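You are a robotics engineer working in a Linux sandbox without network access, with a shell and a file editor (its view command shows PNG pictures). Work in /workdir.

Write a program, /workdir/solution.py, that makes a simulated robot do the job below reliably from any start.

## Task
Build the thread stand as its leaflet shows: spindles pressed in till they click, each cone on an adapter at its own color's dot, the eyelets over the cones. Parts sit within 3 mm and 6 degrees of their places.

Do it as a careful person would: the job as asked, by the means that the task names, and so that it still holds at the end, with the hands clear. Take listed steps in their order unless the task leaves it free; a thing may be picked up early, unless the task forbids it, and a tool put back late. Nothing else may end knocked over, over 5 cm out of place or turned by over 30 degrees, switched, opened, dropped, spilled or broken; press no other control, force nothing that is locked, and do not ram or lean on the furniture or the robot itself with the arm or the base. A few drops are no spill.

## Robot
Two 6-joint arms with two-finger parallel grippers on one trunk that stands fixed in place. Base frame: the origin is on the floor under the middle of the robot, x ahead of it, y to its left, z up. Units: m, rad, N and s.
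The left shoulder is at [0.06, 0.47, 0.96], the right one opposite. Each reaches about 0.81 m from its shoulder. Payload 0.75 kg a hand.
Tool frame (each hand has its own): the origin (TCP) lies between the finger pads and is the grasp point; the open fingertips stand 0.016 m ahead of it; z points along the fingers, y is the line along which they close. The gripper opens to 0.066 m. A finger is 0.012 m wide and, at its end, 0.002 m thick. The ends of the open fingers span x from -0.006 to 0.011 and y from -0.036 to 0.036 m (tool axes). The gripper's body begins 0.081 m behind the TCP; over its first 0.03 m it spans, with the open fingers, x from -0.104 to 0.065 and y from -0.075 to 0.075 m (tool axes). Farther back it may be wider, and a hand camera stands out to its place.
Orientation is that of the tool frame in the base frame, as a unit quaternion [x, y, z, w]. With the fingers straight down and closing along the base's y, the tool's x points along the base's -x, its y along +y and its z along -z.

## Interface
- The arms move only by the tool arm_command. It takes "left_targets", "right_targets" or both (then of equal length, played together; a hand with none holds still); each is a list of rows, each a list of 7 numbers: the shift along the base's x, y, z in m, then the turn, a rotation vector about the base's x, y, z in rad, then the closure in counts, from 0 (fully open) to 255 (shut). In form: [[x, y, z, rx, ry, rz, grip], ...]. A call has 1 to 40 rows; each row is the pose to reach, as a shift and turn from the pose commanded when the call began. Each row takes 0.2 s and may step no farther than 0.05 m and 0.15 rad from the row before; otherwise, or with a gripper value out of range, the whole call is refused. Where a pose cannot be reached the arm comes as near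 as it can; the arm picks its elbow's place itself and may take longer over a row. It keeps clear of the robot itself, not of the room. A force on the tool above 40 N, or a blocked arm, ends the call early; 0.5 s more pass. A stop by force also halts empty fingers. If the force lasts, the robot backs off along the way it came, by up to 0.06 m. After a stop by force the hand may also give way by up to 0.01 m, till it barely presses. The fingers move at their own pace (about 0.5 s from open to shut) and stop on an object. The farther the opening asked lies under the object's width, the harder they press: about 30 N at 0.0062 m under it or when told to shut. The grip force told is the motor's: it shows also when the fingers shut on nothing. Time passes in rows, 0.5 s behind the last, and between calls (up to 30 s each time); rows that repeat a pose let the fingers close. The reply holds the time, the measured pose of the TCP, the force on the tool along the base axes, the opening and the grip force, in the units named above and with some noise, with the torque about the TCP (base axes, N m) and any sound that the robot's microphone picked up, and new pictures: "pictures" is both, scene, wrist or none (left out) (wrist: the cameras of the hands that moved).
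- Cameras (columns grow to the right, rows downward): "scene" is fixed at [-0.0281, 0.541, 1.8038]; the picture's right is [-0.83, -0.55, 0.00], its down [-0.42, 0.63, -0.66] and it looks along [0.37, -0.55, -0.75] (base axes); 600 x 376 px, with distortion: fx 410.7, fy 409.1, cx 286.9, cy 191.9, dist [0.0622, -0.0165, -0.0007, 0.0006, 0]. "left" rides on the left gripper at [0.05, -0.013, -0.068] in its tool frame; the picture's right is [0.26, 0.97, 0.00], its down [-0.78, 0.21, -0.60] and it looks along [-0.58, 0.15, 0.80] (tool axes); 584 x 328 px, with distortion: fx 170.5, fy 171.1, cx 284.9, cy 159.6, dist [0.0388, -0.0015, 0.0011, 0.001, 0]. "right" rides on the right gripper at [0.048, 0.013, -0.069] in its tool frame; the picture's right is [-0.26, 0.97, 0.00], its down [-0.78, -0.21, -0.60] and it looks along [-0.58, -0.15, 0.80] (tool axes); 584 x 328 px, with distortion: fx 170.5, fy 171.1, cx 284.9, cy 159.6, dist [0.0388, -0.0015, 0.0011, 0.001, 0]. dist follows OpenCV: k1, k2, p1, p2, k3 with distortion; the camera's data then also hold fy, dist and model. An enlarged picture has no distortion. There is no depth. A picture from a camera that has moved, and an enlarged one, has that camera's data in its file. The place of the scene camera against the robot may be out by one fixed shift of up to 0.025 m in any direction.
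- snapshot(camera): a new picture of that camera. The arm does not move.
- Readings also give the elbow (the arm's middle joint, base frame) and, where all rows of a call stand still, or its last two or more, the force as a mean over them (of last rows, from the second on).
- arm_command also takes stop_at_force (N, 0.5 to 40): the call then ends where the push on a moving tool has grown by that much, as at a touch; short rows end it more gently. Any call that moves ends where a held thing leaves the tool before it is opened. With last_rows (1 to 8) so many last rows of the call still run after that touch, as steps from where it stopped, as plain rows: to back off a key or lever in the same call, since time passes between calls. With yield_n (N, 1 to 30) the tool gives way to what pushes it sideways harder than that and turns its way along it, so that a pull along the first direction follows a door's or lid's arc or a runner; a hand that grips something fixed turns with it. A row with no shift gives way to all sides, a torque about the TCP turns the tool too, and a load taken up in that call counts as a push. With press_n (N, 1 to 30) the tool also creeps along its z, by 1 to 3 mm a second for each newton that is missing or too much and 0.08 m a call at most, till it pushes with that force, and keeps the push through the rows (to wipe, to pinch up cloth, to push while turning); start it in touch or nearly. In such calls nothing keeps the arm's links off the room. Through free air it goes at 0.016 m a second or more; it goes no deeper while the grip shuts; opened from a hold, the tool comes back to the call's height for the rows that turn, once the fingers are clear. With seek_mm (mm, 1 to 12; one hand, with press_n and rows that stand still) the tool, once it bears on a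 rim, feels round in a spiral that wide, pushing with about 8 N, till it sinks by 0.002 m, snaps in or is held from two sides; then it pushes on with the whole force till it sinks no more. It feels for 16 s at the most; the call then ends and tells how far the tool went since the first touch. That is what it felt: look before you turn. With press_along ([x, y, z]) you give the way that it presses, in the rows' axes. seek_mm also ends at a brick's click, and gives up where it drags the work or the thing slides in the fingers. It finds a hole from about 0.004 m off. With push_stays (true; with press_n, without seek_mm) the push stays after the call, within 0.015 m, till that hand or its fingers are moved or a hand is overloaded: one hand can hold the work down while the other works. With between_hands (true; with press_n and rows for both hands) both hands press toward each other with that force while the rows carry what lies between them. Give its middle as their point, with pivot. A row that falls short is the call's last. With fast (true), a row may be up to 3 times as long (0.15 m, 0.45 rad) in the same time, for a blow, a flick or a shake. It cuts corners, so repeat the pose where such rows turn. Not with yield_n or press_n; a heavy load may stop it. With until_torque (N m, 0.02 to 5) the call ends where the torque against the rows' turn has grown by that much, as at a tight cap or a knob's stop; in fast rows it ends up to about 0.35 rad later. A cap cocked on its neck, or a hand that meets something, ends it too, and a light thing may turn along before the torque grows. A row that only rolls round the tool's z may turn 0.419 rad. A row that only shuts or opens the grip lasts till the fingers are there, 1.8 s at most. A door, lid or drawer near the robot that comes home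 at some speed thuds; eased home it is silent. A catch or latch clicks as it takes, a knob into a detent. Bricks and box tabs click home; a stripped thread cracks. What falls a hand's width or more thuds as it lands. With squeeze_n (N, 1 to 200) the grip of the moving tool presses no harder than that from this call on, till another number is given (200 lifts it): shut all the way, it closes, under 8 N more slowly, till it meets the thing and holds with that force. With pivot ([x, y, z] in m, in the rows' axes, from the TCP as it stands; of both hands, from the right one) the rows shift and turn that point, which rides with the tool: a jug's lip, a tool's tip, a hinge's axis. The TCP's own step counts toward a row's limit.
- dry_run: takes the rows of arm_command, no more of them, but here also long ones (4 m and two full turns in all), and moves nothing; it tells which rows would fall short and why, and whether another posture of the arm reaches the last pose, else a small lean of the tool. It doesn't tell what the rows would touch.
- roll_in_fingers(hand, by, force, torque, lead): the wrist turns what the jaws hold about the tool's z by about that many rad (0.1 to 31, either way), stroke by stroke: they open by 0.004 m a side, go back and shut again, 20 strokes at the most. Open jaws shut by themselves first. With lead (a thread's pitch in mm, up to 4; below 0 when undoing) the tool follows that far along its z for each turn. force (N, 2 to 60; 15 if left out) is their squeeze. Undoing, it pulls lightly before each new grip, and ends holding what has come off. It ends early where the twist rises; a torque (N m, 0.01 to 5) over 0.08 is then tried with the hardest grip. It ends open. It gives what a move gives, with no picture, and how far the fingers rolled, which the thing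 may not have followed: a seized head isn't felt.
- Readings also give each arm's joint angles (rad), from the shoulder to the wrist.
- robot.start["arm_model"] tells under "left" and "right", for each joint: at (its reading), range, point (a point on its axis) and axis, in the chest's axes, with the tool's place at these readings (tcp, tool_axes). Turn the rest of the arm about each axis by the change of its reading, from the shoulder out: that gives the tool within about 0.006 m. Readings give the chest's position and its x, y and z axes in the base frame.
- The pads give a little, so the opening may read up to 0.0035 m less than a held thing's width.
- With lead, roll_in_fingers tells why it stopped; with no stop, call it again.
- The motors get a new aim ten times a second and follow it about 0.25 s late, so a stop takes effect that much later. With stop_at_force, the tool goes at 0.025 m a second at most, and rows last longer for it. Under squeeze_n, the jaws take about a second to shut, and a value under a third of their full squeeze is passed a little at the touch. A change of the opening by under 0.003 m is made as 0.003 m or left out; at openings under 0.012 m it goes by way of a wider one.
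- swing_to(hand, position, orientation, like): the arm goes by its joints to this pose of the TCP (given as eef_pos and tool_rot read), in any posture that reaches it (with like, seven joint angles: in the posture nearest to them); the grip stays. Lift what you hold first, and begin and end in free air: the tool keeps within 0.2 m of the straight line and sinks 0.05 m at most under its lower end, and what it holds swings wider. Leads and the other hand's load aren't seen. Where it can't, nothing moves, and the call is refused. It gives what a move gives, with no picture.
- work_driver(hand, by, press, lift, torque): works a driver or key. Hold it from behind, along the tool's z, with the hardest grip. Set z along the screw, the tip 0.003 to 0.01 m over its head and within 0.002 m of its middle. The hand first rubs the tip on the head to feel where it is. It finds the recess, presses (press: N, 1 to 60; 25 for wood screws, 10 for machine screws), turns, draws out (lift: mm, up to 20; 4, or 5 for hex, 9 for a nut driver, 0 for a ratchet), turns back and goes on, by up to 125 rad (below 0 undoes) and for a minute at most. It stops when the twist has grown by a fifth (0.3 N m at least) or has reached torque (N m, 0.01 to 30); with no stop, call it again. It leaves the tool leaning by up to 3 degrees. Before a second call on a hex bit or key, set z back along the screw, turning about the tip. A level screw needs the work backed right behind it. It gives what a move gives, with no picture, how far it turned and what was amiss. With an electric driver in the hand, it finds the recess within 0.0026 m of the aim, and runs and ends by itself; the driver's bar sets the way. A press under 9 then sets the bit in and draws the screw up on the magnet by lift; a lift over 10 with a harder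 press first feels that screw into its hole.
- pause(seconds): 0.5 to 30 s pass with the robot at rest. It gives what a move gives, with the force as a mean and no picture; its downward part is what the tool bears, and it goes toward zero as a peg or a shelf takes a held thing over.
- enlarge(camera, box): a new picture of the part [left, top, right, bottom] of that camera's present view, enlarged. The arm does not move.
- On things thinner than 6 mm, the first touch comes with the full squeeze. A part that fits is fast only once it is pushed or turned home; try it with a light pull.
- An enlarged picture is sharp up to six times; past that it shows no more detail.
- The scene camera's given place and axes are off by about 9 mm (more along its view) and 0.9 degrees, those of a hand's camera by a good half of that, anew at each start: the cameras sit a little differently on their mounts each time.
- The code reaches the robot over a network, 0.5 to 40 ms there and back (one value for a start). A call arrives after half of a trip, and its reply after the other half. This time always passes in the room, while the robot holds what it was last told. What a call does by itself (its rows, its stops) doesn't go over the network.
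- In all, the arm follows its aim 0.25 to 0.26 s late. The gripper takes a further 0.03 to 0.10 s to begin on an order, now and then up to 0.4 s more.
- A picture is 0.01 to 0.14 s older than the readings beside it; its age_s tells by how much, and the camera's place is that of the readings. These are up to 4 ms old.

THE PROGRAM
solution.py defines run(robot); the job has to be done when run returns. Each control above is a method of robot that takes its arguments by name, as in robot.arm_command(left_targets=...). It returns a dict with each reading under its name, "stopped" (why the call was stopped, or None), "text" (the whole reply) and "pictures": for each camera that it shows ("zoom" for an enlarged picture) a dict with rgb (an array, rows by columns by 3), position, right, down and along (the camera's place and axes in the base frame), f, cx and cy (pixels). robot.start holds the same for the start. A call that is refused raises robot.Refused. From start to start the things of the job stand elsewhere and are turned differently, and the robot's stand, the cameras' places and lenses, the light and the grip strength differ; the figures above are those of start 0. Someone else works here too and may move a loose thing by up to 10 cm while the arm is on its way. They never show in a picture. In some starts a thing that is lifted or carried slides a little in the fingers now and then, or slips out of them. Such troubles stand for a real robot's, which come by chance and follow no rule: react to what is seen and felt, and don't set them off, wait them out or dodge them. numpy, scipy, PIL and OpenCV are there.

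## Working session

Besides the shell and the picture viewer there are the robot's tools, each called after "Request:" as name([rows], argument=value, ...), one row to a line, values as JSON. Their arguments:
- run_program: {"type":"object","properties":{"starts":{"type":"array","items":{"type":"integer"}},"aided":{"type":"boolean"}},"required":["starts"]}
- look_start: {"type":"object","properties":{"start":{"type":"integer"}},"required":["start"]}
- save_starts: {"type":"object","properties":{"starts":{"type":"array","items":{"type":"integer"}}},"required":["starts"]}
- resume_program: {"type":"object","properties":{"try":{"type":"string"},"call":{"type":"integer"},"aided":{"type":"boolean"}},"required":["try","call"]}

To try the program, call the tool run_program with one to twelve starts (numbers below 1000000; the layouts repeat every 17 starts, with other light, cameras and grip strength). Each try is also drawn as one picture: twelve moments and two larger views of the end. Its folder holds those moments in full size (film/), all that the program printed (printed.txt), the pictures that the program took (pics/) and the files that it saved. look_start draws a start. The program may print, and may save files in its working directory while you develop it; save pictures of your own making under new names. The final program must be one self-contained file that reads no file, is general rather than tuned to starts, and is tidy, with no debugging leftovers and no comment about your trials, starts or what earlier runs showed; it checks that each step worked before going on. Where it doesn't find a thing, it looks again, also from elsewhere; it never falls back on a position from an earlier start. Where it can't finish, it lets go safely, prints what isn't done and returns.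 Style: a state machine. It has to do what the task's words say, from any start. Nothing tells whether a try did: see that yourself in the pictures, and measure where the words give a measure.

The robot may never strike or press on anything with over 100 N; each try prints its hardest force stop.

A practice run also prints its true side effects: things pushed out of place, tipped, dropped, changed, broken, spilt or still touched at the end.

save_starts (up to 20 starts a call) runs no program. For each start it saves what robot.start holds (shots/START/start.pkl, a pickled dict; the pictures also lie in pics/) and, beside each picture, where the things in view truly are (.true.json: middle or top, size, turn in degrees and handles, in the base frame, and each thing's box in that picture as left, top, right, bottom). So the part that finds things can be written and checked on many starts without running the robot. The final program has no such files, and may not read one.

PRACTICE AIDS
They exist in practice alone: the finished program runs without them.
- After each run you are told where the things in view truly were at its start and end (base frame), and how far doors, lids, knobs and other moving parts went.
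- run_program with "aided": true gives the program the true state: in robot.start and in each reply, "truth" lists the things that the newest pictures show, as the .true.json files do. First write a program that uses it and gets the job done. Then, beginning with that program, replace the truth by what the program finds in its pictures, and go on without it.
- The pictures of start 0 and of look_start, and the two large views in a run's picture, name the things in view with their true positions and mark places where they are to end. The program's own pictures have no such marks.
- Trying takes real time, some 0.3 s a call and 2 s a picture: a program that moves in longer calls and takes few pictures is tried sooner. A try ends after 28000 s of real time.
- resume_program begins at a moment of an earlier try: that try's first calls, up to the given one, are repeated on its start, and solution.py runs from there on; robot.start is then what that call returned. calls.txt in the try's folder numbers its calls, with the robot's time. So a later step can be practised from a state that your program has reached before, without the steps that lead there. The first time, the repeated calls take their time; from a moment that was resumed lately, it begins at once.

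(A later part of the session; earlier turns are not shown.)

```bash
cd /workdir && ls -la . dev runs && cat dev/geo.py dev/kin.py
```

```text
.:
total 48
drwxr-xr-x  8 agent agent 4096 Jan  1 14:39 .
drwxr-xr-x 22 root  root  4096 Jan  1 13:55 ..
drwxr-xr-x  3 agent agent 4096 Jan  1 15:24 dev
-rw-r--r--  1 agent agent  823 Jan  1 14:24 lst.py
-rw-r--r--  1 agent agent  719 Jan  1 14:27 mont.py
drwxr-xr-x  2 agent agent 4096 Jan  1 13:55 pics
drwxr-xr-x 10 agent agent 4096 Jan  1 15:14 runs
drwxr-xr-x 19 agent agent 4096 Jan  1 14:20 shots
-rw-r--r--  1 agent agent 1444 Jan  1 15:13 solution.py
drwxr-xr-x  3 agent agent 4096 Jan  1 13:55 start0
drwxr-xr-x  2 agent agent 4096 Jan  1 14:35 v

dev:
total 396
drwxr-xr-x 3 agent agent   4096 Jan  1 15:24 .
drwxr-xr-x 8 agent agent   4096 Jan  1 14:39 ..
drwxr-xr-x 2 agent agent   4096 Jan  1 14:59 __pycache__
-rw-r--r-- 1 agent agent   1014 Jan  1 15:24 dbg.py
-rw-r--r-- 1 agent agent   1582 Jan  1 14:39 geo.py
-rw-r--r-- 1 agent agent   2151 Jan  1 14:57 k1.py
-rw-r--r-- 1 agent agent   1135 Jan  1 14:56 k2.py
-rw-r--r-- 1 agent agent   2191 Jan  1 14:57 k3.py
-rw-r--r-- 1 agent agent   2500 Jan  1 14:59 kin.py
-rw-r--r-- 1 agent agent 304780 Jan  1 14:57 kin_006_start7.pkl
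-rw-r--r-- 1 agent agent   1833 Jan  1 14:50 m1.py
-rw-r--r-- 1 agent agent   3880 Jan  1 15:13 m2.py
-rw-r--r-- 1 agent agent   3483 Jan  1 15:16 m3.py
-rw-r--r-- 1 agent agent   2178 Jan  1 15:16 m4.py
-rw-r--r-- 1 agent agent   2811 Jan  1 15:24 meas.py
-rw-r--r-- 1 agent agent  10342 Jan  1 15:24 shapes.py
-rw-r--r-- 1 agent agent    665 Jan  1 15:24 t1.py
-rw-r--r-- 1 agent agent  10910 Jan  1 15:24 vis.py
-rw-r--r-- 1 agent agent   7989 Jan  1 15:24 vis_old.py
-rw-r--r-- 1 agent agent   2074 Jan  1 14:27 xl.py

runs:
total 40
drwxr-xr-x 10 agent agent 4096 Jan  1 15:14 .
drwxr-xr-x  8 agent agent 4096 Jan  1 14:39 ..
drwxr-xr-x  3 agent agent 4096 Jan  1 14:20 002_start1
drwxr-xr-x  4 agent agent 4096 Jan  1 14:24 003_start7
drwxr-xr-x  4 agent agent 4096 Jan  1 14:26 004_start7
drwxr-xr-x  4 agent agent 4096 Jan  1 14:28 005_start7
drwxr-xr-x  4 agent agent 4096 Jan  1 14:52 006_start7
drwxr-xr-x  4 agent agent 4096 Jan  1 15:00 007_start12
drwxr-xr-x  4 agent agent 4096 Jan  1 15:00 007_start7
drwxr-xr-x  4 agent agent 4096 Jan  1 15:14 008_start7
import numpy as np
import cv2
from scipy.spatial.transform import Rotation

# ---------------------------------------------------------------- geometry

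MM = 0.001
DEG = np.pi / 180
EX, EY, EZ = np.eye(3)


def unit(v):
    v = np.asarray(v, float)
    return v / np.maximum(np.linalg.norm(v, axis=-1, keepdims=True), 1e-12)


def rot(vector):
    return cv2.Rodrigues(np.asarray(vector, float))[0]


def rotvec(R):
    return Rotation.from_matrix(R).as_rotvec()


def pose(R=None, p=(0, 0, 0)):
    T = np.eye(4)
    if R is not None:
        T[:3, :3] = R
    T[:3, 3] = p
    return T


def shift(x=0.0, y=0.0, z=0.0):
    return pose(None, (x, y, z))


def inv(T):
    return pose(T[:3, :3].T, -T[:3, :3].T @ T[:3, 3])


def apply(T, points):
    return np.asarray(points, float) @ T[:3, :3].T + T[:3, 3]


def moved(T, d):
    """T shifted by d[:3] and turned about its own origin by d[3:], both in the outer axes."""
    return pose(rot(d[3:]) @ T[:3, :3], T[:3, 3] + d[:3])


def gap(T, S):
    """The d for which moved(S, d) is T."""
    return np.r_[T[:3, 3] - S[:3, 3], rotvec(T[:3, :3] @ S[:3, :3].T)]


def flat(x, y, z, yaw=0.0):
    return pose(rot(EZ * yaw), (x, y, z))


def yaw_of(T):
    return np.arctan2(T[1, 0], T[0, 0])


def along(axis, p=(0, 0, 0)):
    """A pose at p whose z is the given axis."""
    z = unit(axis)
    x = unit(np.cross(EY if abs(z[1]) < 0.9 else EX, z))
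    return pose(np.c_[x, np.cross(z, x), z], p)


def angle(a, b):
    return np.arccos(np.clip(unit(a) @ unit(b), -1, 1))


def wrap(a):
    return (a + np.pi) % (2 * np.pi) - np.pi
from geo import *

# ---------------------------------------------------------------- kinematics

UPPER_ARM = np.array([0.0596, 0.0, 0.3])
FOREARM = 0.3
HAND = 0.1997
JOINT_LOW = np.array([-3.054, -1.815, 0.035, -3.054, -1.832, -3.054])
JOINT_HIGH = np.array([3.054, 1.221, 3.106, 3.054, 2.199, 3.054])
SHOULDER = {"left": np.array([0.06, 0.47, 0.96]), "right": np.array([0.06, -0.47, 0.96])}


def turn_z(a):
    c, s = np.cos(a), np.sin(a)
    return np.array([[c, -s, 0], [s, c, 0], [0, 0, 1]])


def turn_y(a):
    c, s = np.cos(a), np.sin(a)
    return np.array([[c, 0, s], [0, 1, 0], [-s, 0, c]])


def chain(side, q):
    """A point on each joint's axis, the axes and the tool's pose at the joint angles q."""
    shoulder = SHOULDER[side]
    waist = turn_z(q[0])
    upper = waist @ turn_y(q[1])
    fore = upper @ turn_y(q[2])
    fork = fore @ turn_z(q[3])
    tool = fork @ turn_y(q[4]) @ turn_z(q[5])
    elbow = shoulder + upper @ UPPER_ARM
    wrist = elbow + fore[:, 2] * FOREARM
    return (np.array([shoulder, shoulder, elbow, wrist, wrist, wrist]),
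            np.array([EZ, waist[:, 1], waist[:, 1], fore[:, 2], fork[:, 1], tool[:, 2]]),
            pose(tool, wrist + tool[:, 2] * HAND))


def jacobian(side, q, point=None):
    points, axes, tool = chain(side, q)
    return np.c_[np.cross(axes, (tool[:3, 3] if point is None else point) - points), axes].T


def joints_for(side, T, near=None):
    """Elbow-up joint angles for the tool pose T (the wrist as near to `near` as may be), or None."""
    x, y, z = T[:3, 3] - T[:3, 2] * HAND - SHOULDER[side]
    out, span, upper = np.hypot(x, y), np.sqrt(x * x + y * y + z * z), np.linalg.norm(UPPER_ARM)
    if not 0.05 < span < upper + FOREARM:
        return None
    crook = np.arctan2(UPPER_ARM[0], UPPER_ARM[2])
    bend = np.arccos((span ** 2 - upper ** 2 - FOREARM ** 2) / (2 * upper * FOREARM))
    lift = np.arctan2(out, z) - np.arctan2(FOREARM * np.sin(bend), upper + FOREARM * np.cos(bend))
    waist = np.arctan2(y, x)
    W = (turn_z(waist) @ turn_y(lift + bend)).T @ T[:3, :3]
    q = np.array([waist, lift - crook, bend + crook, np.arctan2(W[1, 2], W[0, 2]),
                  np.arccos(np.clip(W[2, 2], -1, 1)), np.arctan2(W[2, 1], -W[2, 0])])
    if near is not None:
        other = np.r_[q[:3], wrap(q[3] + np.pi), -q[4], wrap(q[5] + np.pi)]
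        if np.abs(other - near)[3:].sum() < np.abs(q - near)[3:].sum():
            q = other
    return q if (q > JOINT_LOW).all() and (q < JOINT_HIGH).all() else None
```

```bash
cd /workdir && cat dev/shapes.py dev/vis.py
```

```text
from geo import *
from functools import cached_property, lru_cache
from scipy.spatial import ConvexHull

# ---------------------------------------------------------------- shapes


class Shape:
    """A rigid thing as convex solids, sharp edges and round walls. Built in mm, kept in m."""

    def __init__(self, step=1.5, grain=5.0):
        self.step, self.grain = step, grain
        self.solids, self.corners, self.walls = [], [], []
        self.points, self.tangents, self.weights = np.zeros((0, 3)), np.zeros((0, 3)), np.zeros(0)

    def solid(self, corners):
        corners = np.asarray(corners, float) * MM
        self.solids.append(np.unique(ConvexHull(corners).equations.round(7), axis=0))
        self.corners.append(corners)
        return self

    def frustum(self, r0, z0, r1, z1, at=(0, 0), wall=True):
        a = np.linspace(0, 2 * np.pi, 20, endpoint=False)
        ring = np.c_[np.cos(a), np.sin(a)]
        self.solid(np.r_[np.c_[ring * r0 + at, z0 + 0 * a], np.c_[ring * r1 + at, z1 + 0 * a]])
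        if wall:
            self.walls.append(np.r_[r0, z0, r1, z1, at] * MM)
        return self

    def box(self, lx, ly, z0, z1, at=(0, 0), corner=0.0):
        x, y, k = lx / 2, ly / 2, corner * 0.6
        return self.solid([(at[0] + sx * (x - dx), at[1] + sy * (y - dy), z) for sx in (-1, 1) for sy in (-1, 1)
                           for dx, dy in {(k, 0), (0, k)} for z in (z0, z1)])

    def edge(self, points, tangents, weight):
        self.points = np.r_[self.points, points * MM]
        self.tangents = np.r_[self.tangents, unit(tangents)]
        self.weights = np.r_[self.weights, np.full(len(points), weight)]
        return self

    def line(self, a, b, weight=1.0, count=None):
        a, b = np.asarray(a, float), np.asarray(b, float)
        n = count or max(2, int(np.linalg.norm(b - a) / self.step))
        t = np.linspace(0, 1, n + 2)[1:-1, None]
        return self.edge(a + t * (b - a), np.tile(b - a, (n, 1)), weight)

    def circle(self, r, z, at=(0, 0), weight=1.0, count=None):
        a = np.linspace(0, 2 * np.pi, count or max(16, int(2 * np.pi * r / self.step)), endpoint=False)
        c, s = np.cos(a), np.sin(a)
        return self.edge(np.c_[at[0] + r * c, at[1] + r * s, z + 0 * a], np.c_[-s, c, 0 * a], weight)

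    def outline(self, lx, ly, z, at=(0, 0), corner=0.0, weight=1.0, count=None):
        x, y = lx / 2, ly / 2
        for s in (-1, 1):
            self.line((at[0] - x + corner, at[1] + s * y, z), (at[0] + x - corner, at[1] + s * y, z), weight, count)
            self.line((at[0] + s * x, at[1] - y + corner, z), (at[0] + s * x, at[1] + y - corner, z), weight, count)
        return self

    def uprights(self, lx, ly, z0, z1, at=(0, 0), weight=1.0):
        for sx in (-1, 1):
            for sy in (-1, 1):
                x, y = at[0] + sx * lx / 2, at[1] + sy * ly / 2
                self.line((x, y, z0), (x, y, z1), weight)
        return self

    @cached_property
    def vertices(self):
        return np.concatenate(self.corners)

    @cached_property
    def ball(self):
        """Middle and radius of a ball round the whole shape."""
        middle = (self.vertices.min(0) + self.vertices.max(0)) / 2
        return middle, np.linalg.norm(self.vertices - middle, axis=1).max()

    @cached_property
    def cloud(self):
        """Points spread over the surface, about one grain apart."""
        points = [self.vertices]
        for corners in self.corners:
            for a, b, c in corners[ConvexHull(corners).simplices]:
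                n = int(2 * max(np.linalg.norm(v) for v in (b - a, c - a, c - b)) / (self.grain * MM)) + 1
                u, v = np.mgrid[:n + 1, :n + 1].reshape(2, -1, 1) / n
                points.append((a + u * (b - a) + v * (c - a))[(u + v)[:, 0] < 1.001])
        points = np.concatenate(points)
        return points[np.unique(np.round(points / (self.grain * MM)), axis=0, return_index=True)[1]]

    def distance(self, points):
        """How far the points lie outside the shape (never overstated); negative inside."""
        return np.min([(points @ planes[:, :3].T + planes[:, 3]).max(-1) for planes in self.solids], axis=0)

    def hides(self, eye, points, slack=-0.15 * MM):
        """Which of the points lie behind one of the solids (grown by slack), seen from the eye."""
        hidden = np.zeros(len(points), bool)
        rays = points - eye
        for planes in self.solids:
            outside = planes[:, :3] @ eye + planes[:, 3] - slack
            rate = rays @ planes[:, :3].T
            t = -outside / np.where(np.abs(rate) < 1e-12, 1e-12, rate)
            hidden |= np.where(rate < 0, t, 0).max(1) < np.where(rate >= 0, t, 1).min(1)
        return hidden

    def contour(self, eye):
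        """Points, tangents and weights of the edges that show from the eye."""
        points, tangents, weights = [self.points], [self.tangents], [self.weights]
        for r0, z0, r1, z1, x, y in self.walls:
            ex, ey = eye[0] - x, eye[1] - y
            c = (r0 + (r1 - r0) / (z1 - z0) * (eye[2] - z0)) / max(np.hypot(ex, ey), 1e-9)
            if abs(c) >= 1:
                continue
            n = max(2, int(abs(z1 - z0) / MM / self.step))
            t = np.linspace(0, 1, n + 2)[1:-1, None]
            for a in np.arctan2(ey, ex) + np.array([-1, 1]) * np.arccos(c):
                low = np.array([x + r0 * np.cos(a), y + r0 * np.sin(a), z0])
                high = np.array([x + r1 * np.cos(a), y + r1 * np.sin(a), z1])
                points.append(low + t * (high - low))
                tangents.append(np.tile(unit(high - low), (n, 1)))
                weights.append(np.ones(n))
        points, tangents, weights = map(np.concatenate, (points, tangents, weights))
        shown = ~self.hides(eye, points)
        return points[shown], tangents[shown], weights[shown]


TABLE = 0.909
PLATE_TOP = 0.018
HOLES = [np.array([-0.0139, y, PLATE_TOP]) for y in (0.099, 0.033, -0.033, -0.099)]
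DOTS = [np.array([-0.0427, hole[1], 0.0185]) for hole in HOLES]
SOCKET_MOUTH = np.array([0.0342, 0.0, 0.038])
RACK_TOP = 0.028
RACK_HOLES = [np.array([0.0, y, RACK_TOP]) for y in (0.111, 0.053, -0.005, -0.063)]
RACK_SLOT = np.array([0.0, -0.118, 0.006])
PEG, FLANGE, SPINDLE_TOP = 0.011, 0.004, 0.064
ADAPTER_TOP, CONE_TOP = 0.026, 0.082
MAST_SHOULDER, MAST_TOP = 0.140, 0.158
FINGERTIP = np.array([0.0035, 0.0, 0.016])
OPEN = 0.066


def base_shape():
    s = Shape(5.0, 8.0).box(100, 264, 4, 18, corner=8).box(21.5, 38, 18, 38, (34.2, 0), 3)
    s.outline(100, 264, 18, corner=9).outline(100, 264, 4, corner=9, weight=0.4)
    for hole, dot in zip(HOLES, DOTS):
        s.circle(4.2, 18, hole[:2] / MM, count=20).circle(4.95, 18.5, dot[:2] / MM, count=20)
    return s.outline(21.5, 38, 38, (34.2, 0), 3, 0.6, 8).outline(8.8, 24.9, 38, (34.2, 0), count=8)


def rack_shape():
    s = Shape(5.0, 5.0).box(48, 290, 0, 28, corner=4)
    s.outline(48, 290, 28, corner=5).outline(48, 290, 0, corner=5, weight=0.4)
    for hole in RACK_HOLES:
        s.circle(4.6, 28, hole[:2] / MM, count=20)
    return s


def spindle_shape():
    s = Shape(1.5, 3.0).frustum(4, -10, 4, 0).frustum(3, -11, 4, -10, wall=False).frustum(18, 0, 18, 4)
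    s.frustum(5.5, 4, 5.5, 61).frustum(5.5, 61, 3.6, 64)
    return s.circle(3, -11, weight=0.4).circle(18, 0).circle(18, 4).circle(3.6, 64, weight=0.6)


def adapter_shape():
    s = Shape(1.5, 3.0).frustum(12.6, 0, 10.4, 26).circle(12.6, 0).circle(10.4, 26)
    return s.circle(5.9, 26).circle(5.9, 0)


def cone_shape():
    s = Shape(2.5, 4.0).frustum(23, 0, 23, 3).frustum(22, 3, 16.1, 70).frustum(16.1, 70, 15, 72, wall=False)
    s.frustum(10.5, 72, 9.6, 82).circle(23, 0).circle(16.1, 70, weight=0.4)
    return s.circle(10.5, 72, weight=0.6).circle(9.6, 82).circle(6.35, 82).circle(13.3, 0)


def mast_shape():
    s = Shape(3.0, 4.0).box(8, 24, 0, 140).box(8, 14, 140, 156.5).box(5, 11, 156.5, 158)
    s.uprights(8, 24, 2, 140).outline(8, 24, 140, count=6).uprights(8, 14, 140, 156.5)
    return s.outline(5, 11, 158, weight=0.6, count=4).outline(5, 21, 0, count=6)


def bar_shape():
    s = Shape(3.0, 4.0).box(20, 32, 0, 16, corner=2).box(10, 208, 0, 6)
    for z in (0, 16):
        s.outline(19.8, 31.8, z, corner=2, count=8).outline(8.6, 14.8, z, count=6)
    s.outline(9.9, 208, 6.3).outline(9.9, 208, 0.2, weight=0.5)
    for hole in HOLES:
        at = (-48.1, hole[1] / MM)
        s.frustum(6, 2, 6, 4.3, at, wall=False).box(38, 2.6, 2, 4.3, (-24, at[1]))
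        s.circle(6, 4.3, at).circle(2.9, 4.3, at, count=10)
        for d in (-1.35, 1.35):
            s.line((-41, at[1] + d, 3.3), (-8, at[1] + d, 3.3), 0.6)
    return s


@lru_cache(maxsize=None)
def finger_shape(tenths):
    """Both fingers in the tool's frame, with the tips so many tenths of a mm apart."""
    s = Shape(1.5, 4.0)
    for side in (-1, 1):
        def corner(near, outer, back):
            return (3.5 + (5 + 0.2 * back if near else -5 - 0.355 * back),
                    side * (tenths / 20 + (1.8 + 0.45 * back if outer else 0.1 * back)), 16 - back)
        root = [(x, side * (tenths / 20 + y), z) for x, z in ((-27, -56), (26, -56), (-17, -81), (17, -81))
                for y in (7, 29)]
        s.solid([corner(near, outer, back) for near in (0, 1) for outer in (0, 1) for back in (0, 52)])
        s.solid([corner(near, outer, 52) for near in (0, 1) for outer in (0, 1)] + root)
        for near, outer, weight in ((0, 0, 1), (0, 1, 1), (1, 1, 1), (1, 0, 0.5)):
            s.line(corner(near, outer, 0), corner(near, outer, 30), weight)
        s.line(corner(0, 0, 0), corner(1, 0, 0), 2.0, 8)
    return s


def fingers(width):
    return finger_shape(int(round(width / MM * 10)))


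def palm_shape(side):
    """The rest of the hand: rail, hand camera, motor, the large camera on its stalk, and the wrist."""
    s = Shape(grain=8.0).box(44, 154, -113, -81).box(50, 24, -94, -68, (43, 13 if side == "right" else -13))
    s.box(70, 40, -150, -108, (-12, 0)).box(40, 20, -140, -118, (-58, 0)).box(60, 60, -225, -150)
    return s.solid([(x, y, z) for x, z in ((-104, -97), (-118, -122), (-78, -143), (-62, -118)) for y in (-27, 27)])


BASE, RACK, SPINDLE, ADAPTER = base_shape(), rack_shape(), spindle_shape(), adapter_shape()
CONE, MAST, BAR = cone_shape(), mast_shape(), bar_shape()
PALM = {side: palm_shape(side) for side in ("left", "right")}
from shapes import *
from collections import namedtuple

# ---------------------------------------------------------------- pictures

GAMMA = 2.2
BINS = 8


class Picture:
    """One picture with its lens; `pose` is where its camera is taken to be."""

    def __init__(self, data):
        self.rgb = np.ascontiguousarray(data["rgb"])
        self.height, self.width = self.rgb.shape[:2]
        self.f = np.array([data["f"], data.get("fy", data["f"])], float)
        self.centre = np.array([data["cx"], data["cy"]], float) - 0.5
        self.dist = np.asarray(data.get("dist", np.zeros(5)), float)
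        u, _, vt = np.linalg.svd(np.c_[data["right"], data["down"], data["along"]])
        self.pose = pose(u @ vt, data["position"])
        self.edge_maps = {}

    @property
    def eye(self):
        return self.pose[:3, 3]

    @cached_property
    def light(self):
        """The picture in linear light, where a blurred edge keeps its true place."""
        return cv2.GaussianBlur((self.rgb.astype(np.float32) / 255) ** GAMMA, (0, 0), 0.8)

    def project(self, points):
        local = apply(inv(self.pose), points)
        xy = (local[..., :2] / np.maximum(local[..., 2:], 1e-4)).clip(-3, 3)
        if self.dist.any():
            k1, k2, p1, p2, _ = self.dist
            x, y = xy[..., 0], xy[..., 1]
            r2 = x * x + y * y
            k = 1 + k1 * r2 + k2 * np.minimum(r2, 4) ** 2
            xy = np.stack([x * k + 2 * p1 * x * y + p2 * (r2 + 2 * x * x),
                           y * k + p1 * (r2 + 2 * y * y) + 2 * p2 * x * y], -1)
        return xy * self.f + self.centre

    def rays(self, pixels):
        bent = (np.asarray(pixels, float).reshape(-1, 2) - self.centre) / self.f
        xy = cv2.undistortPoints(bent[:, None], np.eye(3), self.dist)[:, 0]
        return unit(np.c_[xy, np.ones(len(xy))] @ self.pose[:3, :3].T)

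    def on_level(self, pixels, z):
        rays = self.rays(pixels)
        return self.eye + rays * ((z - self.eye[2]) / np.minimum(rays[:, 2], -1e-3))[:, None]

    def inside(self, pixels, margin=0):
        return ((pixels >= margin) & (pixels <= (self.width - 1 - margin, self.height - 1 - margin))).all(-1)

    def find_edges(self, pixels, normals, reach):
        """Offset along each normal to the best edge within reach (pixels), and that edge's strength."""
        n = int(np.ceil(reach)) + 2
        s = np.arange(-n, n + 1)
        line = pixels[:, None] + normals[:, None] * s[:, None]
        side = normals[:, None, ::-1] * (1.5, -1.5)
        profile = sum(sample(self.light, line + k * side) for k in (-1, 0, 1)) / 3
        slope = np.linalg.norm(profile[:, 2:] - profile[:, :-2], axis=2)
        shade = 255 * profile ** (1 / GAMMA)
        strength = np.linalg.norm(shade[:, 3:-1] - shade[:, 1:-3], axis=2) / 2
        peak = (slope[:, 1:-1] >= slope[:, :-2]) & (slope[:, 1:-1] >= slope[:, 2:])
        merit = peak * np.sqrt(strength) * np.exp(-0.5 * (s[2:-2] / (0.6 * reach)) ** 2)
        k, rows = merit.argmax(1), np.arange(len(pixels))
        a, b, c = slope[rows, k], slope[rows, k + 1], slope[rows, k + 2]
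        fine = (0.5 * (a - c) / np.minimum(a - 2 * b + c, -1e-9)).clip(-0.5, 0.5)
        return s[k + 2] + fine, strength[rows, k] * (merit.max(1) > 0)

    def edge_map(self, scale):
        """For each edge direction, how clearly such an edge lies within about `scale` pixels."""
        if scale not in self.edge_maps:
            small = cv2.resize(self.rgb.astype(np.float32), (self.width // scale, self.height // scale),
                               interpolation=cv2.INTER_AREA)
            small = cv2.GaussianBlur(small, (0, 0), 1.0 if scale == 1 else 0.6)
            gx, gy = cv2.Sobel(small, cv2.CV_32F, 1, 0) / 8, cv2.Sobel(small, cv2.CV_32F, 0, 1) / 8
            xx, yy, xy = (gx * gx).sum(2), (gy * gy).sum(2), (gx * gy).sum(2)
            turn, power = 0.5 * np.arctan2(2 * xy, xx - yy), xx + yy
            clear = power / (power + 40 * scale ** 0.5)
            maps = np.array([cv2.GaussianBlur(clear * np.cos(turn - k * np.pi / BINS) ** 6, (0, 0), 0.8)
                             for k in range(BINS)], np.float32)
            self.edge_maps[scale] = np.pad(maps - 0.7 * maps.mean(0), ((0, 0), (1, 1), (1, 1)))
        return self.edge_maps[scale]

    def edge_score(self, pixels, bins, scale):
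        maps = self.edge_map(scale)
        ratio = np.array([maps.shape[2] - 2, maps.shape[1] - 2]) / (self.width, self.height)
        cell = ((pixels + 0.5) * ratio + 1).clip(0, (maps.shape[2] - 1, maps.shape[1] - 1)).astype(int)
        return maps[bins, cell[..., 1], cell[..., 0]]


def sample(image, pixels):
    """The image's values at the pixels (any array that ends in column and row)."""
    pixels = np.asarray(pixels, np.float32)
    grid = pixels.reshape(-1, pixels.shape[-2], 2)
    out = cv2.remap(image, grid, None, cv2.INTER_LINEAR, borderMode=cv2.BORDER_REPLICATE)
    return out.reshape(pixels.shape[:-1] + image.shape[2:])


def hidden_by(blockers, eye, points, slack=0.7 * MM):
    """Which points are hidden from the eye by any of the (shape, pose) pairs."""
    hidden = np.zeros(len(points), bool)
    rays = points - eye
    for shape, T in blockers:
        middle, radius = shape.ball
        to = apply(T, middle) - eye
        t = (rays @ to / (rays * rays).sum(1)).clip(0, 1)
        near = ~hidden & (np.linalg.norm(rays * t[:, None] - to, axis=1) < radius + slack)
        if near.any():
            back = inv(T)
            ahead = points[near] - unit(rays[near]) * 4 * slack
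            hidden[near] = shape.hides(apply(back, eye), apply(back, ahead), slack)
    return hidden


# ---------------------------------------------------------------- fitting shapes to pictures

Outline = namedtuple("Outline", "points pixels normals weights")
Fit = namedtuple("Fit", "pose info support share")


def spread(shifts, turns, axes=np.eye(3), about=(0, 0, 0)):
    """Covariance of a pose from its doubt along and about some axes, turning about an offset point."""
    M = np.zeros((6, 6))
    M[:3, :3] = M[3:, 3:] = axes
    M[:3, 3:] = np.cross(np.asarray(about, float), axes.T).T
    doubt = np.r_[np.broadcast_to(shifts, 3), np.broadcast_to(turns, 3)]
    return M @ np.diag(np.maximum(doubt, 1e-5) ** 2) @ M.T


def outline(picture, shape, T, blockers):
    points, tangents, weights = shape.contour(apply(inv(T), picture.eye))
    points, tangents = apply(T, points), tangents @ T[:3, :3].T
    pixels = picture.project(points)
    shown = picture.inside(pixels, 3)
    shown[shown] = ~hidden_by(blockers, picture.eye, points[shown])
    points, pixels = points[shown], pixels[shown]
    step = picture.project(points + tangents[shown] * shape.step * MM * 0.1) - pixels
    crowding = np.minimum(1, np.linalg.norm(step, axis=1) * 10 / 2.5)
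    return Outline(points, pixels, unit(step)[:, ::-1] * (1, -1), weights[shown] * crowding)


def leverage(picture, line, origin):
    """Pixels that each outline point moves along its normal for a shift or turn of the shape."""
    slope = np.stack([((picture.project(line.points + e * 1e-5) - line.pixels) * line.normals).sum(1) / 1e-5
                      for e in np.eye(3)], 1)
    return np.c_[slope, np.cross(line.points - origin, slope)]


def search(picture, shape, T, cov, blockers, keep=3):
    """The few poses within the doubt `cov` of T that match the picture's edges best."""
    line = outline(picture, shape, T, blockers)
    if len(line.points) < 12:
        return [T]
    J = leverage(picture, line, T[:3, 3])
    blur = np.sqrt(((J @ cov) * J).sum(1).mean())
    if blur < 1.5:
        return [T]
    rng = np.random.default_rng(0)
    some = rng.permutation(len(line.points))[:130]
    arms, weights = line.points[some] - T[:3, 3], line.weights[some] / line.weights[some].sum()
    bins = np.round(np.arctan2(line.normals[some, 1], line.normals[some, 0]) / np.pi * BINS).astype(int) % BINS
    root = np.linalg.cholesky(cov)
    _, gain, modes = np.linalg.svd(J @ root / np.sqrt(len(J)), full_matrices=False)
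    size = np.ptp(line.pixels, axis=0).max()
    scale = int(np.clip(2 ** np.round(np.log2(max(1, min(blur / 3, size / 24)))), 1, 8))
    tries = np.r_[np.zeros((1, 6)), rng.normal(size=(int(np.clip(150 * (blur / scale) ** 2, 400, 8000)), 6)) * 1.2]
    scales = [scale] + [s for s in (8, 4, 2, 1) if s <= scale] + [1]
    for level, scale in enumerate(scales):
        d = tries @ root.T
        points = T[:3, 3] + d[:, None, :3] + arms @ Rotation.from_rotvec(d[:, 3:]).as_matrix().transpose(0, 2, 1)
        score = picture.edge_score(picture.project(points), bins, scale) @ weights - 0.0015 * (tries ** 2).sum(1)
        last = level == len(scales) - 1
        order = tries[np.argsort(-score)[:400]]
        place, best = order @ modes.T * gain, []
        while len(order) and len(best) < (keep if last else 24):
            best.append(order[0])
            apart = np.linalg.norm(place - place[0], axis=1) > (3 if last else 0.7 * scale)
            order, place = order[apart], place[apart]
        if not last:
            jitter = rng.normal(size=(len(best), 40, 6)) * np.minimum(0.6, 0.55 * scale / gain) @ modes
            jitter[:, 0] = 0
            tries = (np.array(best)[:, None] + jitter).reshape(-1, 6)
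    return [moved(T, root @ b) for b in best]


def refine(pictures, shape, T, prior, cov, blockers):
    """Pull the shape's outline onto the nearest edges, held back by the prior pose and its doubt."""
    stiff = np.linalg.inv(cov)
    for reach in (5, 4, 3, 2.5, 2.5):
        parts = []
        for picture in pictures:
            line = outline(picture, shape, T, blockers)
            if len(line.points):
                parts.append((leverage(picture, line, T[:3, 3]), line.weights,
                              *picture.find_edges(line.pixels, line.normals, reach)))
        if not parts:
            return Fit(prior, np.zeros((6, 6)), 0.0, 0.0)
        J, weights, offset, strength = map(np.concatenate, zip(*parts))
        clear, pull, d = ((strength - 1.5) / 4).clip(0, 1), stiff @ gap(prior, T), np.zeros(6)
        for width in (reach / 3, reach / 4.5, reach / 6):
            w = weights * clear / (1 + ((offset - J @ d) / width) ** 2) ** 1.5
            info = J.T @ (J * w[:, None])
            d = np.linalg.solve(info + stiff, J.T @ (w * offset) + pull)
        T = moved(T, d)
    support = (weights * clear * np.exp(-0.5 * ((offset - J @ d) / 0.7) ** 2)).sum()
    return Fit(T, info, support, support / max(weights.sum(), 1.0))


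def fit(pictures, shape, T, cov, blockers=()):
    """The shape's pose near T that suits the pictures (all from one place) best, with the evidence for it."""
    stiff = np.linalg.inv(cov)
    fits = [refine(pictures, shape, start, T, cov, blockers) for start in search(pictures[0], shape, T, cov, blockers)]
    return max(fits, key=lambda f: f.support - 0.5 * gap(f.pose, T) @ stiff @ gap(f.pose, T))
```

```bash
cd /workdir && cat dev/dbg.py dev/t1.py dev/xl.py solution.py lst.py mont.py
```

```text
from vis import *
import pickle
def draw(pic,items,k=1,blockers=(),im=None,col=(255,0,255)):
    if im is None: im=cv2.resize(pic.rgb[...,::-1],None,fx=k,fy=k,interpolation=cv2.INTER_CUBIC)
    for shape,T in items:
        for u in outline(pic,shape,T,blockers).pixels:
            cv2.circle(im,(int(((u[0]+.5)*k-.5)*16),int(((u[1]+.5)*k-.5)*16)),12,col,-1,cv2.LINE_AA,4)
    return im
def sheet(ims,cols=3,out='/workdir/v/a.png',scale=1):
    H=max(i.shape[0] for i in ims);W=max(i.shape[1] for i in ims)
    c=[np.pad(i,((0,H-i.shape[0]),(0,W-i.shape[1]),(0,0))) for i in ims]
    while len(c)%cols:c.append(np.zeros((H,W,3),np.uint8))
    m=np.vstack([np.hstack(c[k:k+cols]) for k in range(0,len(c),cols)])
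    if scale!=1:m=cv2.resize(m,None,fx=scale,fy=scale,interpolation=cv2.INTER_AREA)
    cv2.imwrite(out,m)
def label(im,t):
    cv2.putText(im,t,(4,14),0,.45,(0,0,0),3); cv2.putText(im,t,(4,14),0,.45,(0,255,255),1); return im
def mmdeg(d): return np.round(np.asarray(d)*[1e3,1e3,1e3,57.3,57.3,57.3],1)
from dbg import *
from kin import *
import time
ims=[];offs={'left':[],'right':[]}
for s in range(17):
    S=pickle.load(open(f'../shots/{s}/start.pkl','rb'))
    for h in('left','right'):
        p=Picture(S['pictures'][h]); T=pose(Rotation.from_quat(S[h+'_tool_rot']).as_matrix(),S[h+'_eef_pos'])
        t=time.time(); sh=fingers(S[h+'_grip_width'])
        f=fit([p],sh,T,spread(.004,.007))
        d=gap(inv(T)@f.pose,np.eye(4)); cam=(inv(f.pose)@p.pose)[:3,3]; offs[h].append(cam)
        print(s,h,mmdeg(d),(cam*1000).round(1),round(f.support),round(f.share,2),round(time.time()-t,2))
for h in offs: print(h,np.median(offs[h],0)*1000,np.std(offs[h],0)*1000)
"""exploration helpers"""
import numpy as np, cv2, pickle, os, time
from scipy.spatial.transform import Rotation as Ro
D0=np.diag([-1.,1,-1])
def ori(az,tilt,roll=0):
    return (Ro.from_euler('z',az,degrees=True)*Ro.from_euler('y',-tilt,degrees=True)).as_matrix()@D0@Ro.from_euler('z',roll,degrees=True).as_matrix()
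class X:
    def __init__(s,robot):
        s.r=robot; s.S=dict(robot.start); s.log=[]; s.g={'left':0,'right':0}
    def pose(s,h): return np.array(s.S[h+'_eef_pos']),Ro.from_quat(s.S[h+'_tool_rot']).as_matrix()
    def go(s,h,p,R=None,g=None,verbose=False,step=.04,**kw):
        p0,R0=s.pose(h)
        if R is None:R=R0
        if g is not None: s.g[h]=g
        d=np.array(p)-p0; w=Ro.from_matrix(R@R0.T).as_rotvec()
        n=int(max(np.linalg.norm(d)/step,np.linalg.norm(w)/.12,1))+1
        rows=[list(d*(i+1)/n)+list(w*(i+1)/n)+[s.g[h]] for i in range(n)]
        r=s.r.arm_command(**{h+'_targets':rows},**kw)
        s.S.update(r)
        p1,R1=s.pose(h)
        print('go',h,n,'err',np.round((p1-p)*1000,1),np.round(np.degrees(Ro.from_matrix(R1@R.T).as_rotvec()),2),r['stopped'],'F',r[h+'_force'],'w',r[h+'_grip_width'],'q',r[h+'_joint angles'])
        if verbose: print(r['text'])
        return r
    def keep(s,name,cam,p):
        s.log.append((name,cam,{k:v for k,v in s.S.items() if k!='pictures'},p))
        cv2.imwrite(name+'.png',p['rgb'][...,::-1])
    def z(s,name,cam,box):
        p=s.r.enlarge(camera=cam, box=[int(b) for b in box])['pictures']['zoom']; s.keep(name,cam,p); return p
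    def snap(s,name,cam):
        r=s.r.snapshot(camera=cam); p=r['pictures'][cam]; s.keep(name,cam,p); return p
    def zat(s,name,cam,P,w,pic=None):
        p=pic or s.r.snapshot(camera=cam)['pictures'][cam]
        d=np.array(P)-p['position']; zc=d@p['along']
        u=p['cx']+p['f']*(d@p['right'])/zc; v=p['cy']+p['f']*(d@p['down'])/zc
        H,W=p['rgb'].shape[:2]; h=w*H/W
        u=np.clip(u,w/2,W-w/2); v=np.clip(v,h/2,H-h/2)
        return s.z(name,cam,[u-w/2,v-h/2,u+w/2,v+h/2])
    def save(s): pickle.dump(s.log,open('log.pkl','wb'))
import sys; sys.path.insert(0,'/workdir/dev')
from xl import *
def run(robot):
    x=X(robot)
    x.go('left',[.36,.30,1.15],ori(0,10),pictures='none')
    x.go('right',[.42,-.25,1.12],ori(10,25),pictures='none')
    for h in('right','left'):
        for g in (0,100,190):
            x.go(h,x.pose(h)[0],g=g,pictures='none'); x.go(h,x.pose(h)[0],g=g,pictures='none')
            x.snap(f'{h}{g}',h); x.z(f'{h}{g}z',h,[190,90,390,202])
        x.go(h,x.pose(h)[0],g=0,pictures='none')
    p=x.snap('s','scene')
    x.zat('s_base','scene',[.534,-.19,.92],120,p)
    C=np.array([.52,-.17,1.12])
    a=C-p['position']; a/=np.linalg.norm(a)
    x.go('right',C,ori(20,50),pictures='none')
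    x.go('right',C,ori(20,90),pictures='none')
    for k,(roll,g) in enumerate([(0,0),(-45,0),(-90,0),(-90,255)]):
        R=ori(np.degrees(np.arctan2(a[1],a[0])),90+np.degrees(np.arccos(-a[2])),roll)
        x.go('right',C,R,g=g,pictures='none'); x.go('right',C,R,g=g,pictures='none')
        x.zat('g%d'%k,'scene',C-R[:,2]*.1,220,p); x.zat('h%d'%k,'scene',C-R[:,2]*.04,90,p)
    x.go('right',C,ori(20,70),g=0,pictures='none')
    x.go('right',[.5,-.3,1.12],ori(10,30),pictures='none')
    for k,(P,R) in enumerate([([.57,-.44,1.02],ori(0,15)),([.56,-.41,1.04],ori(0,35))]):
        x.go('right',P,R,pictures='none')
        p=x.snap('b%d'%k,'right'); x.zat('b%dz'%k,'right',[.6,-.445,.917],110,p); x.zat('b%dy'%k,'right',[.59,-.445,.917],260,p)
    x.save()
import json,sys,pickle
for s in range(6,17):
    T={}
    for c in ['scene','left','right']:
        for t in json.load(open(f'shots/{s}/pics/000_{c}.true.json'))['things']:
            T[(t['name'],tuple(t.get('centre',())))]=t
    st=pickle.load(open(f'shots/{s}/start.pkl','rb'))
    print('== start',s,'L',st['left_eef_pos'],'R',st['right_eef_pos'],'cam',st['pictures']['scene']['position'], st['pictures']['scene']['f'],st['pictures']['left']['f'])
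    d={}
    for k in sorted(T):
        t=T[k]
        if 'centre' not in t: print(t); continue
        n=t['name']
        if 'thread cone' in n: n='cone'
        d.setdefault(n,[]).append(tuple(t['centre'][:2] if n in('cone','cone adapter') else t['centre'])+(() if n in('cone','cone adapter') else (t.get('yaw'),t.get('tilt'))))
    for n in d: print('  ',n,*d[n])
import cv2,numpy as np,sys,glob,os
def montage(files,out,cols=3,scale=1.0):
    ims=[cv2.imread(f) for f in files]
    H=max(i.shape[0] for i in ims);W=max(i.shape[1] for i in ims)
    c=[]
    for f,i in zip(files,ims):
        b=np.zeros((H,W,3),np.uint8); b[:i.shape[0],:i.shape[1]]=i
        cv2.putText(b,os.path.basename(f)[:-4],(4,14),0,.5,(0,255,255),1); c.append(b)
    while len(c)%cols:c.append(np.zeros((H,W,3),np.uint8))
    m=np.vstack([np.hstack(c[k:k+cols]) for k in range(0,len(c),cols)])
    if scale!=1:m=cv2.resize(m,None,fx=scale,fy=scale,interpolation=cv2.INTER_AREA)
    cv2.imwrite(out,m)
if __name__=='__main__':
    montage(sys.argv[3:],'/workdir/v/a.png',int(sys.argv[1]),float(sys.argv[2]))
```

```bash
cd /workdir && ls start0/pics shots/0 shots/0/pics && cat shots/0/pics/000_scene.true.json | head -c 5000 && python mont.py 3 1 shots/{0,1,2,3,4,5,6,7,8}/pics/000_scene.png && cp v/a.png v/b.png && python mont.py 3 1 shots/{9,10,11,12,13,14,15,16}/pics/000_scene.png
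```

```text
shots/0:
pics
start.pkl

shots/0/pics:
000_left.json
000_left.png
000_left.true.json
000_right.json
000_right.png
000_right.true.json
000_scene.json
000_scene.png
000_scene.true.json

start0/pics:
000_left.json
000_left.png
000_right.json
000_right.png
000_scene.json
000_scene.png
{"time_s": 0.0, "things": [{"name": "thread stand base", "centre": [0.54, -0.229, 0.928], "size": [0.264, 0.1, 0.038], "yaw": -80.0, "tilt": 0, "foot_top_z": [0.909, 0.947], "box": [238, 107, 302, 171]}, {"name": "cone adapter", "centre": [0.544, -0.033, 0.922], "size": [0.025, 0.025, 0.026], "yaw": -39.0, "tilt": 0, "foot_top_z": [0.909, 0.935], "box": [226, 168, 236, 181]}, {"name": "cone adapter", "centre": [0.424, -0.166, 0.922], "size": [0.025, 0.025, 0.026], "yaw": 99.0, "tilt": 0, "foot_top_z": [0.909, 0.935], "box": [288, 157, 296, 169]}, {"name": "yellow thread cone", "centre": [0.495, -0.42, 0.95], "size": [0.046, 0.046, 0.082], "yaw": -93.0, "tilt": 0, "foot_top_z": [0.909, 0.991], "box": [309, 89, 323, 116]}, {"name": "cone adapter", "centre": [0.429, -0.25, 0.922], "size": [0.025, 0.025, 0.026], "yaw": 44.0, "tilt": 0, "foot_top_z": [0.909, 0.935], "box": [302, 141, 310, 152]}, {"name": "green thread cone", "centre": [0.424, -0.451, 0.95], "size": [0.046, 0.046, 0.082], "yaw": 1.0, "tilt": 0, "foot_top_z": [0.909, 0.991], "box": [336, 105, 347, 118]}, {"name": "cone adapter", "centre": [0.395, -0.323, 0.922], "size": [0.025, 0.025, 0.026], "yaw": -99.0, "tilt": 0, "foot_top_z": [0.909, 0.935], "box": [324, 131, 332, 142]}, {"name": "blue thread cone", "centre": [0.491, -0.503, 0.95], "size": [0.046, 0.046, 0.082], "yaw": -83.0, "tilt": 0, "foot_top_z": [0.909, 0.991], "box": [323, 77, 336, 102]}, {"name": "flat mast", "centre": [0.414, -0.01, 0.994], "size": [0.024, 0.008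, 0.158], "yaw": -104.0, "tilt": 0, "foot_top_z": [0.915, 1.073], "box": [256, 158, 267, 199]}, {"name": "thread guide bar", "centre": [0.594, -0.57, 0.917], "size": [0.21, 0.063, 0.016], "yaw": -92.0, "tilt": 0, "foot_top_z": [0.909, 0.925], "box": [291, 63, 335, 97]}, {"name": "cone spindle", "centre": [0.481, 0.269, 0.922], "size": [0.036, 0.036, 0.075], "yaw": 104.0, "tilt": 102, "foot_top_z": [0.889, 0.954], "box": [158, 250, 185, 274]}, {"name": "cone spindle", "centre": [0.511, 0.154, 0.922], "size": [0.036, 0.036, 0.075], "yaw": -130.0, "tilt": 102, "foot_top_z": [0.893, 0.95], "box": [182, 215, 205, 236]}, {"name": "cone spindle", "centre": [0.441, 0.099, 0.963], "size": [0.036, 0.036, 0.075], "yaw": -104.0, "tilt": 0, "foot_top_z": [0.926, 1.001], "box": [222, 202, 236, 224]}, {"name": "cone spindle", "centre": [0.427, 0.042, 0.963], "size": [0.036, 0.036, 0.075], "yaw": -104.0, "tilt": 0, "foot_top_z": [0.926, 1.001], "box": [240, 189, 254, 211]}, {"name": "spindle rack", "centre": [0.442, 0.104, 0.923], "size": [0.29, 0.048, 0.028], "yaw": -104.0, "tilt": 0, "foot_top_z": [0.909, 0.937], "box": [174, 188, 276, 265]}, {"name": "spool of red thread", "centre": [0.53, 0.06, 0.93], "size": [0.029, 0.028, 0.042], "yaw": 90.0, "tilt": 0, "foot_top_z": [0.909, 0.951], "box": [206, 186, 219, 205]}]}
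```

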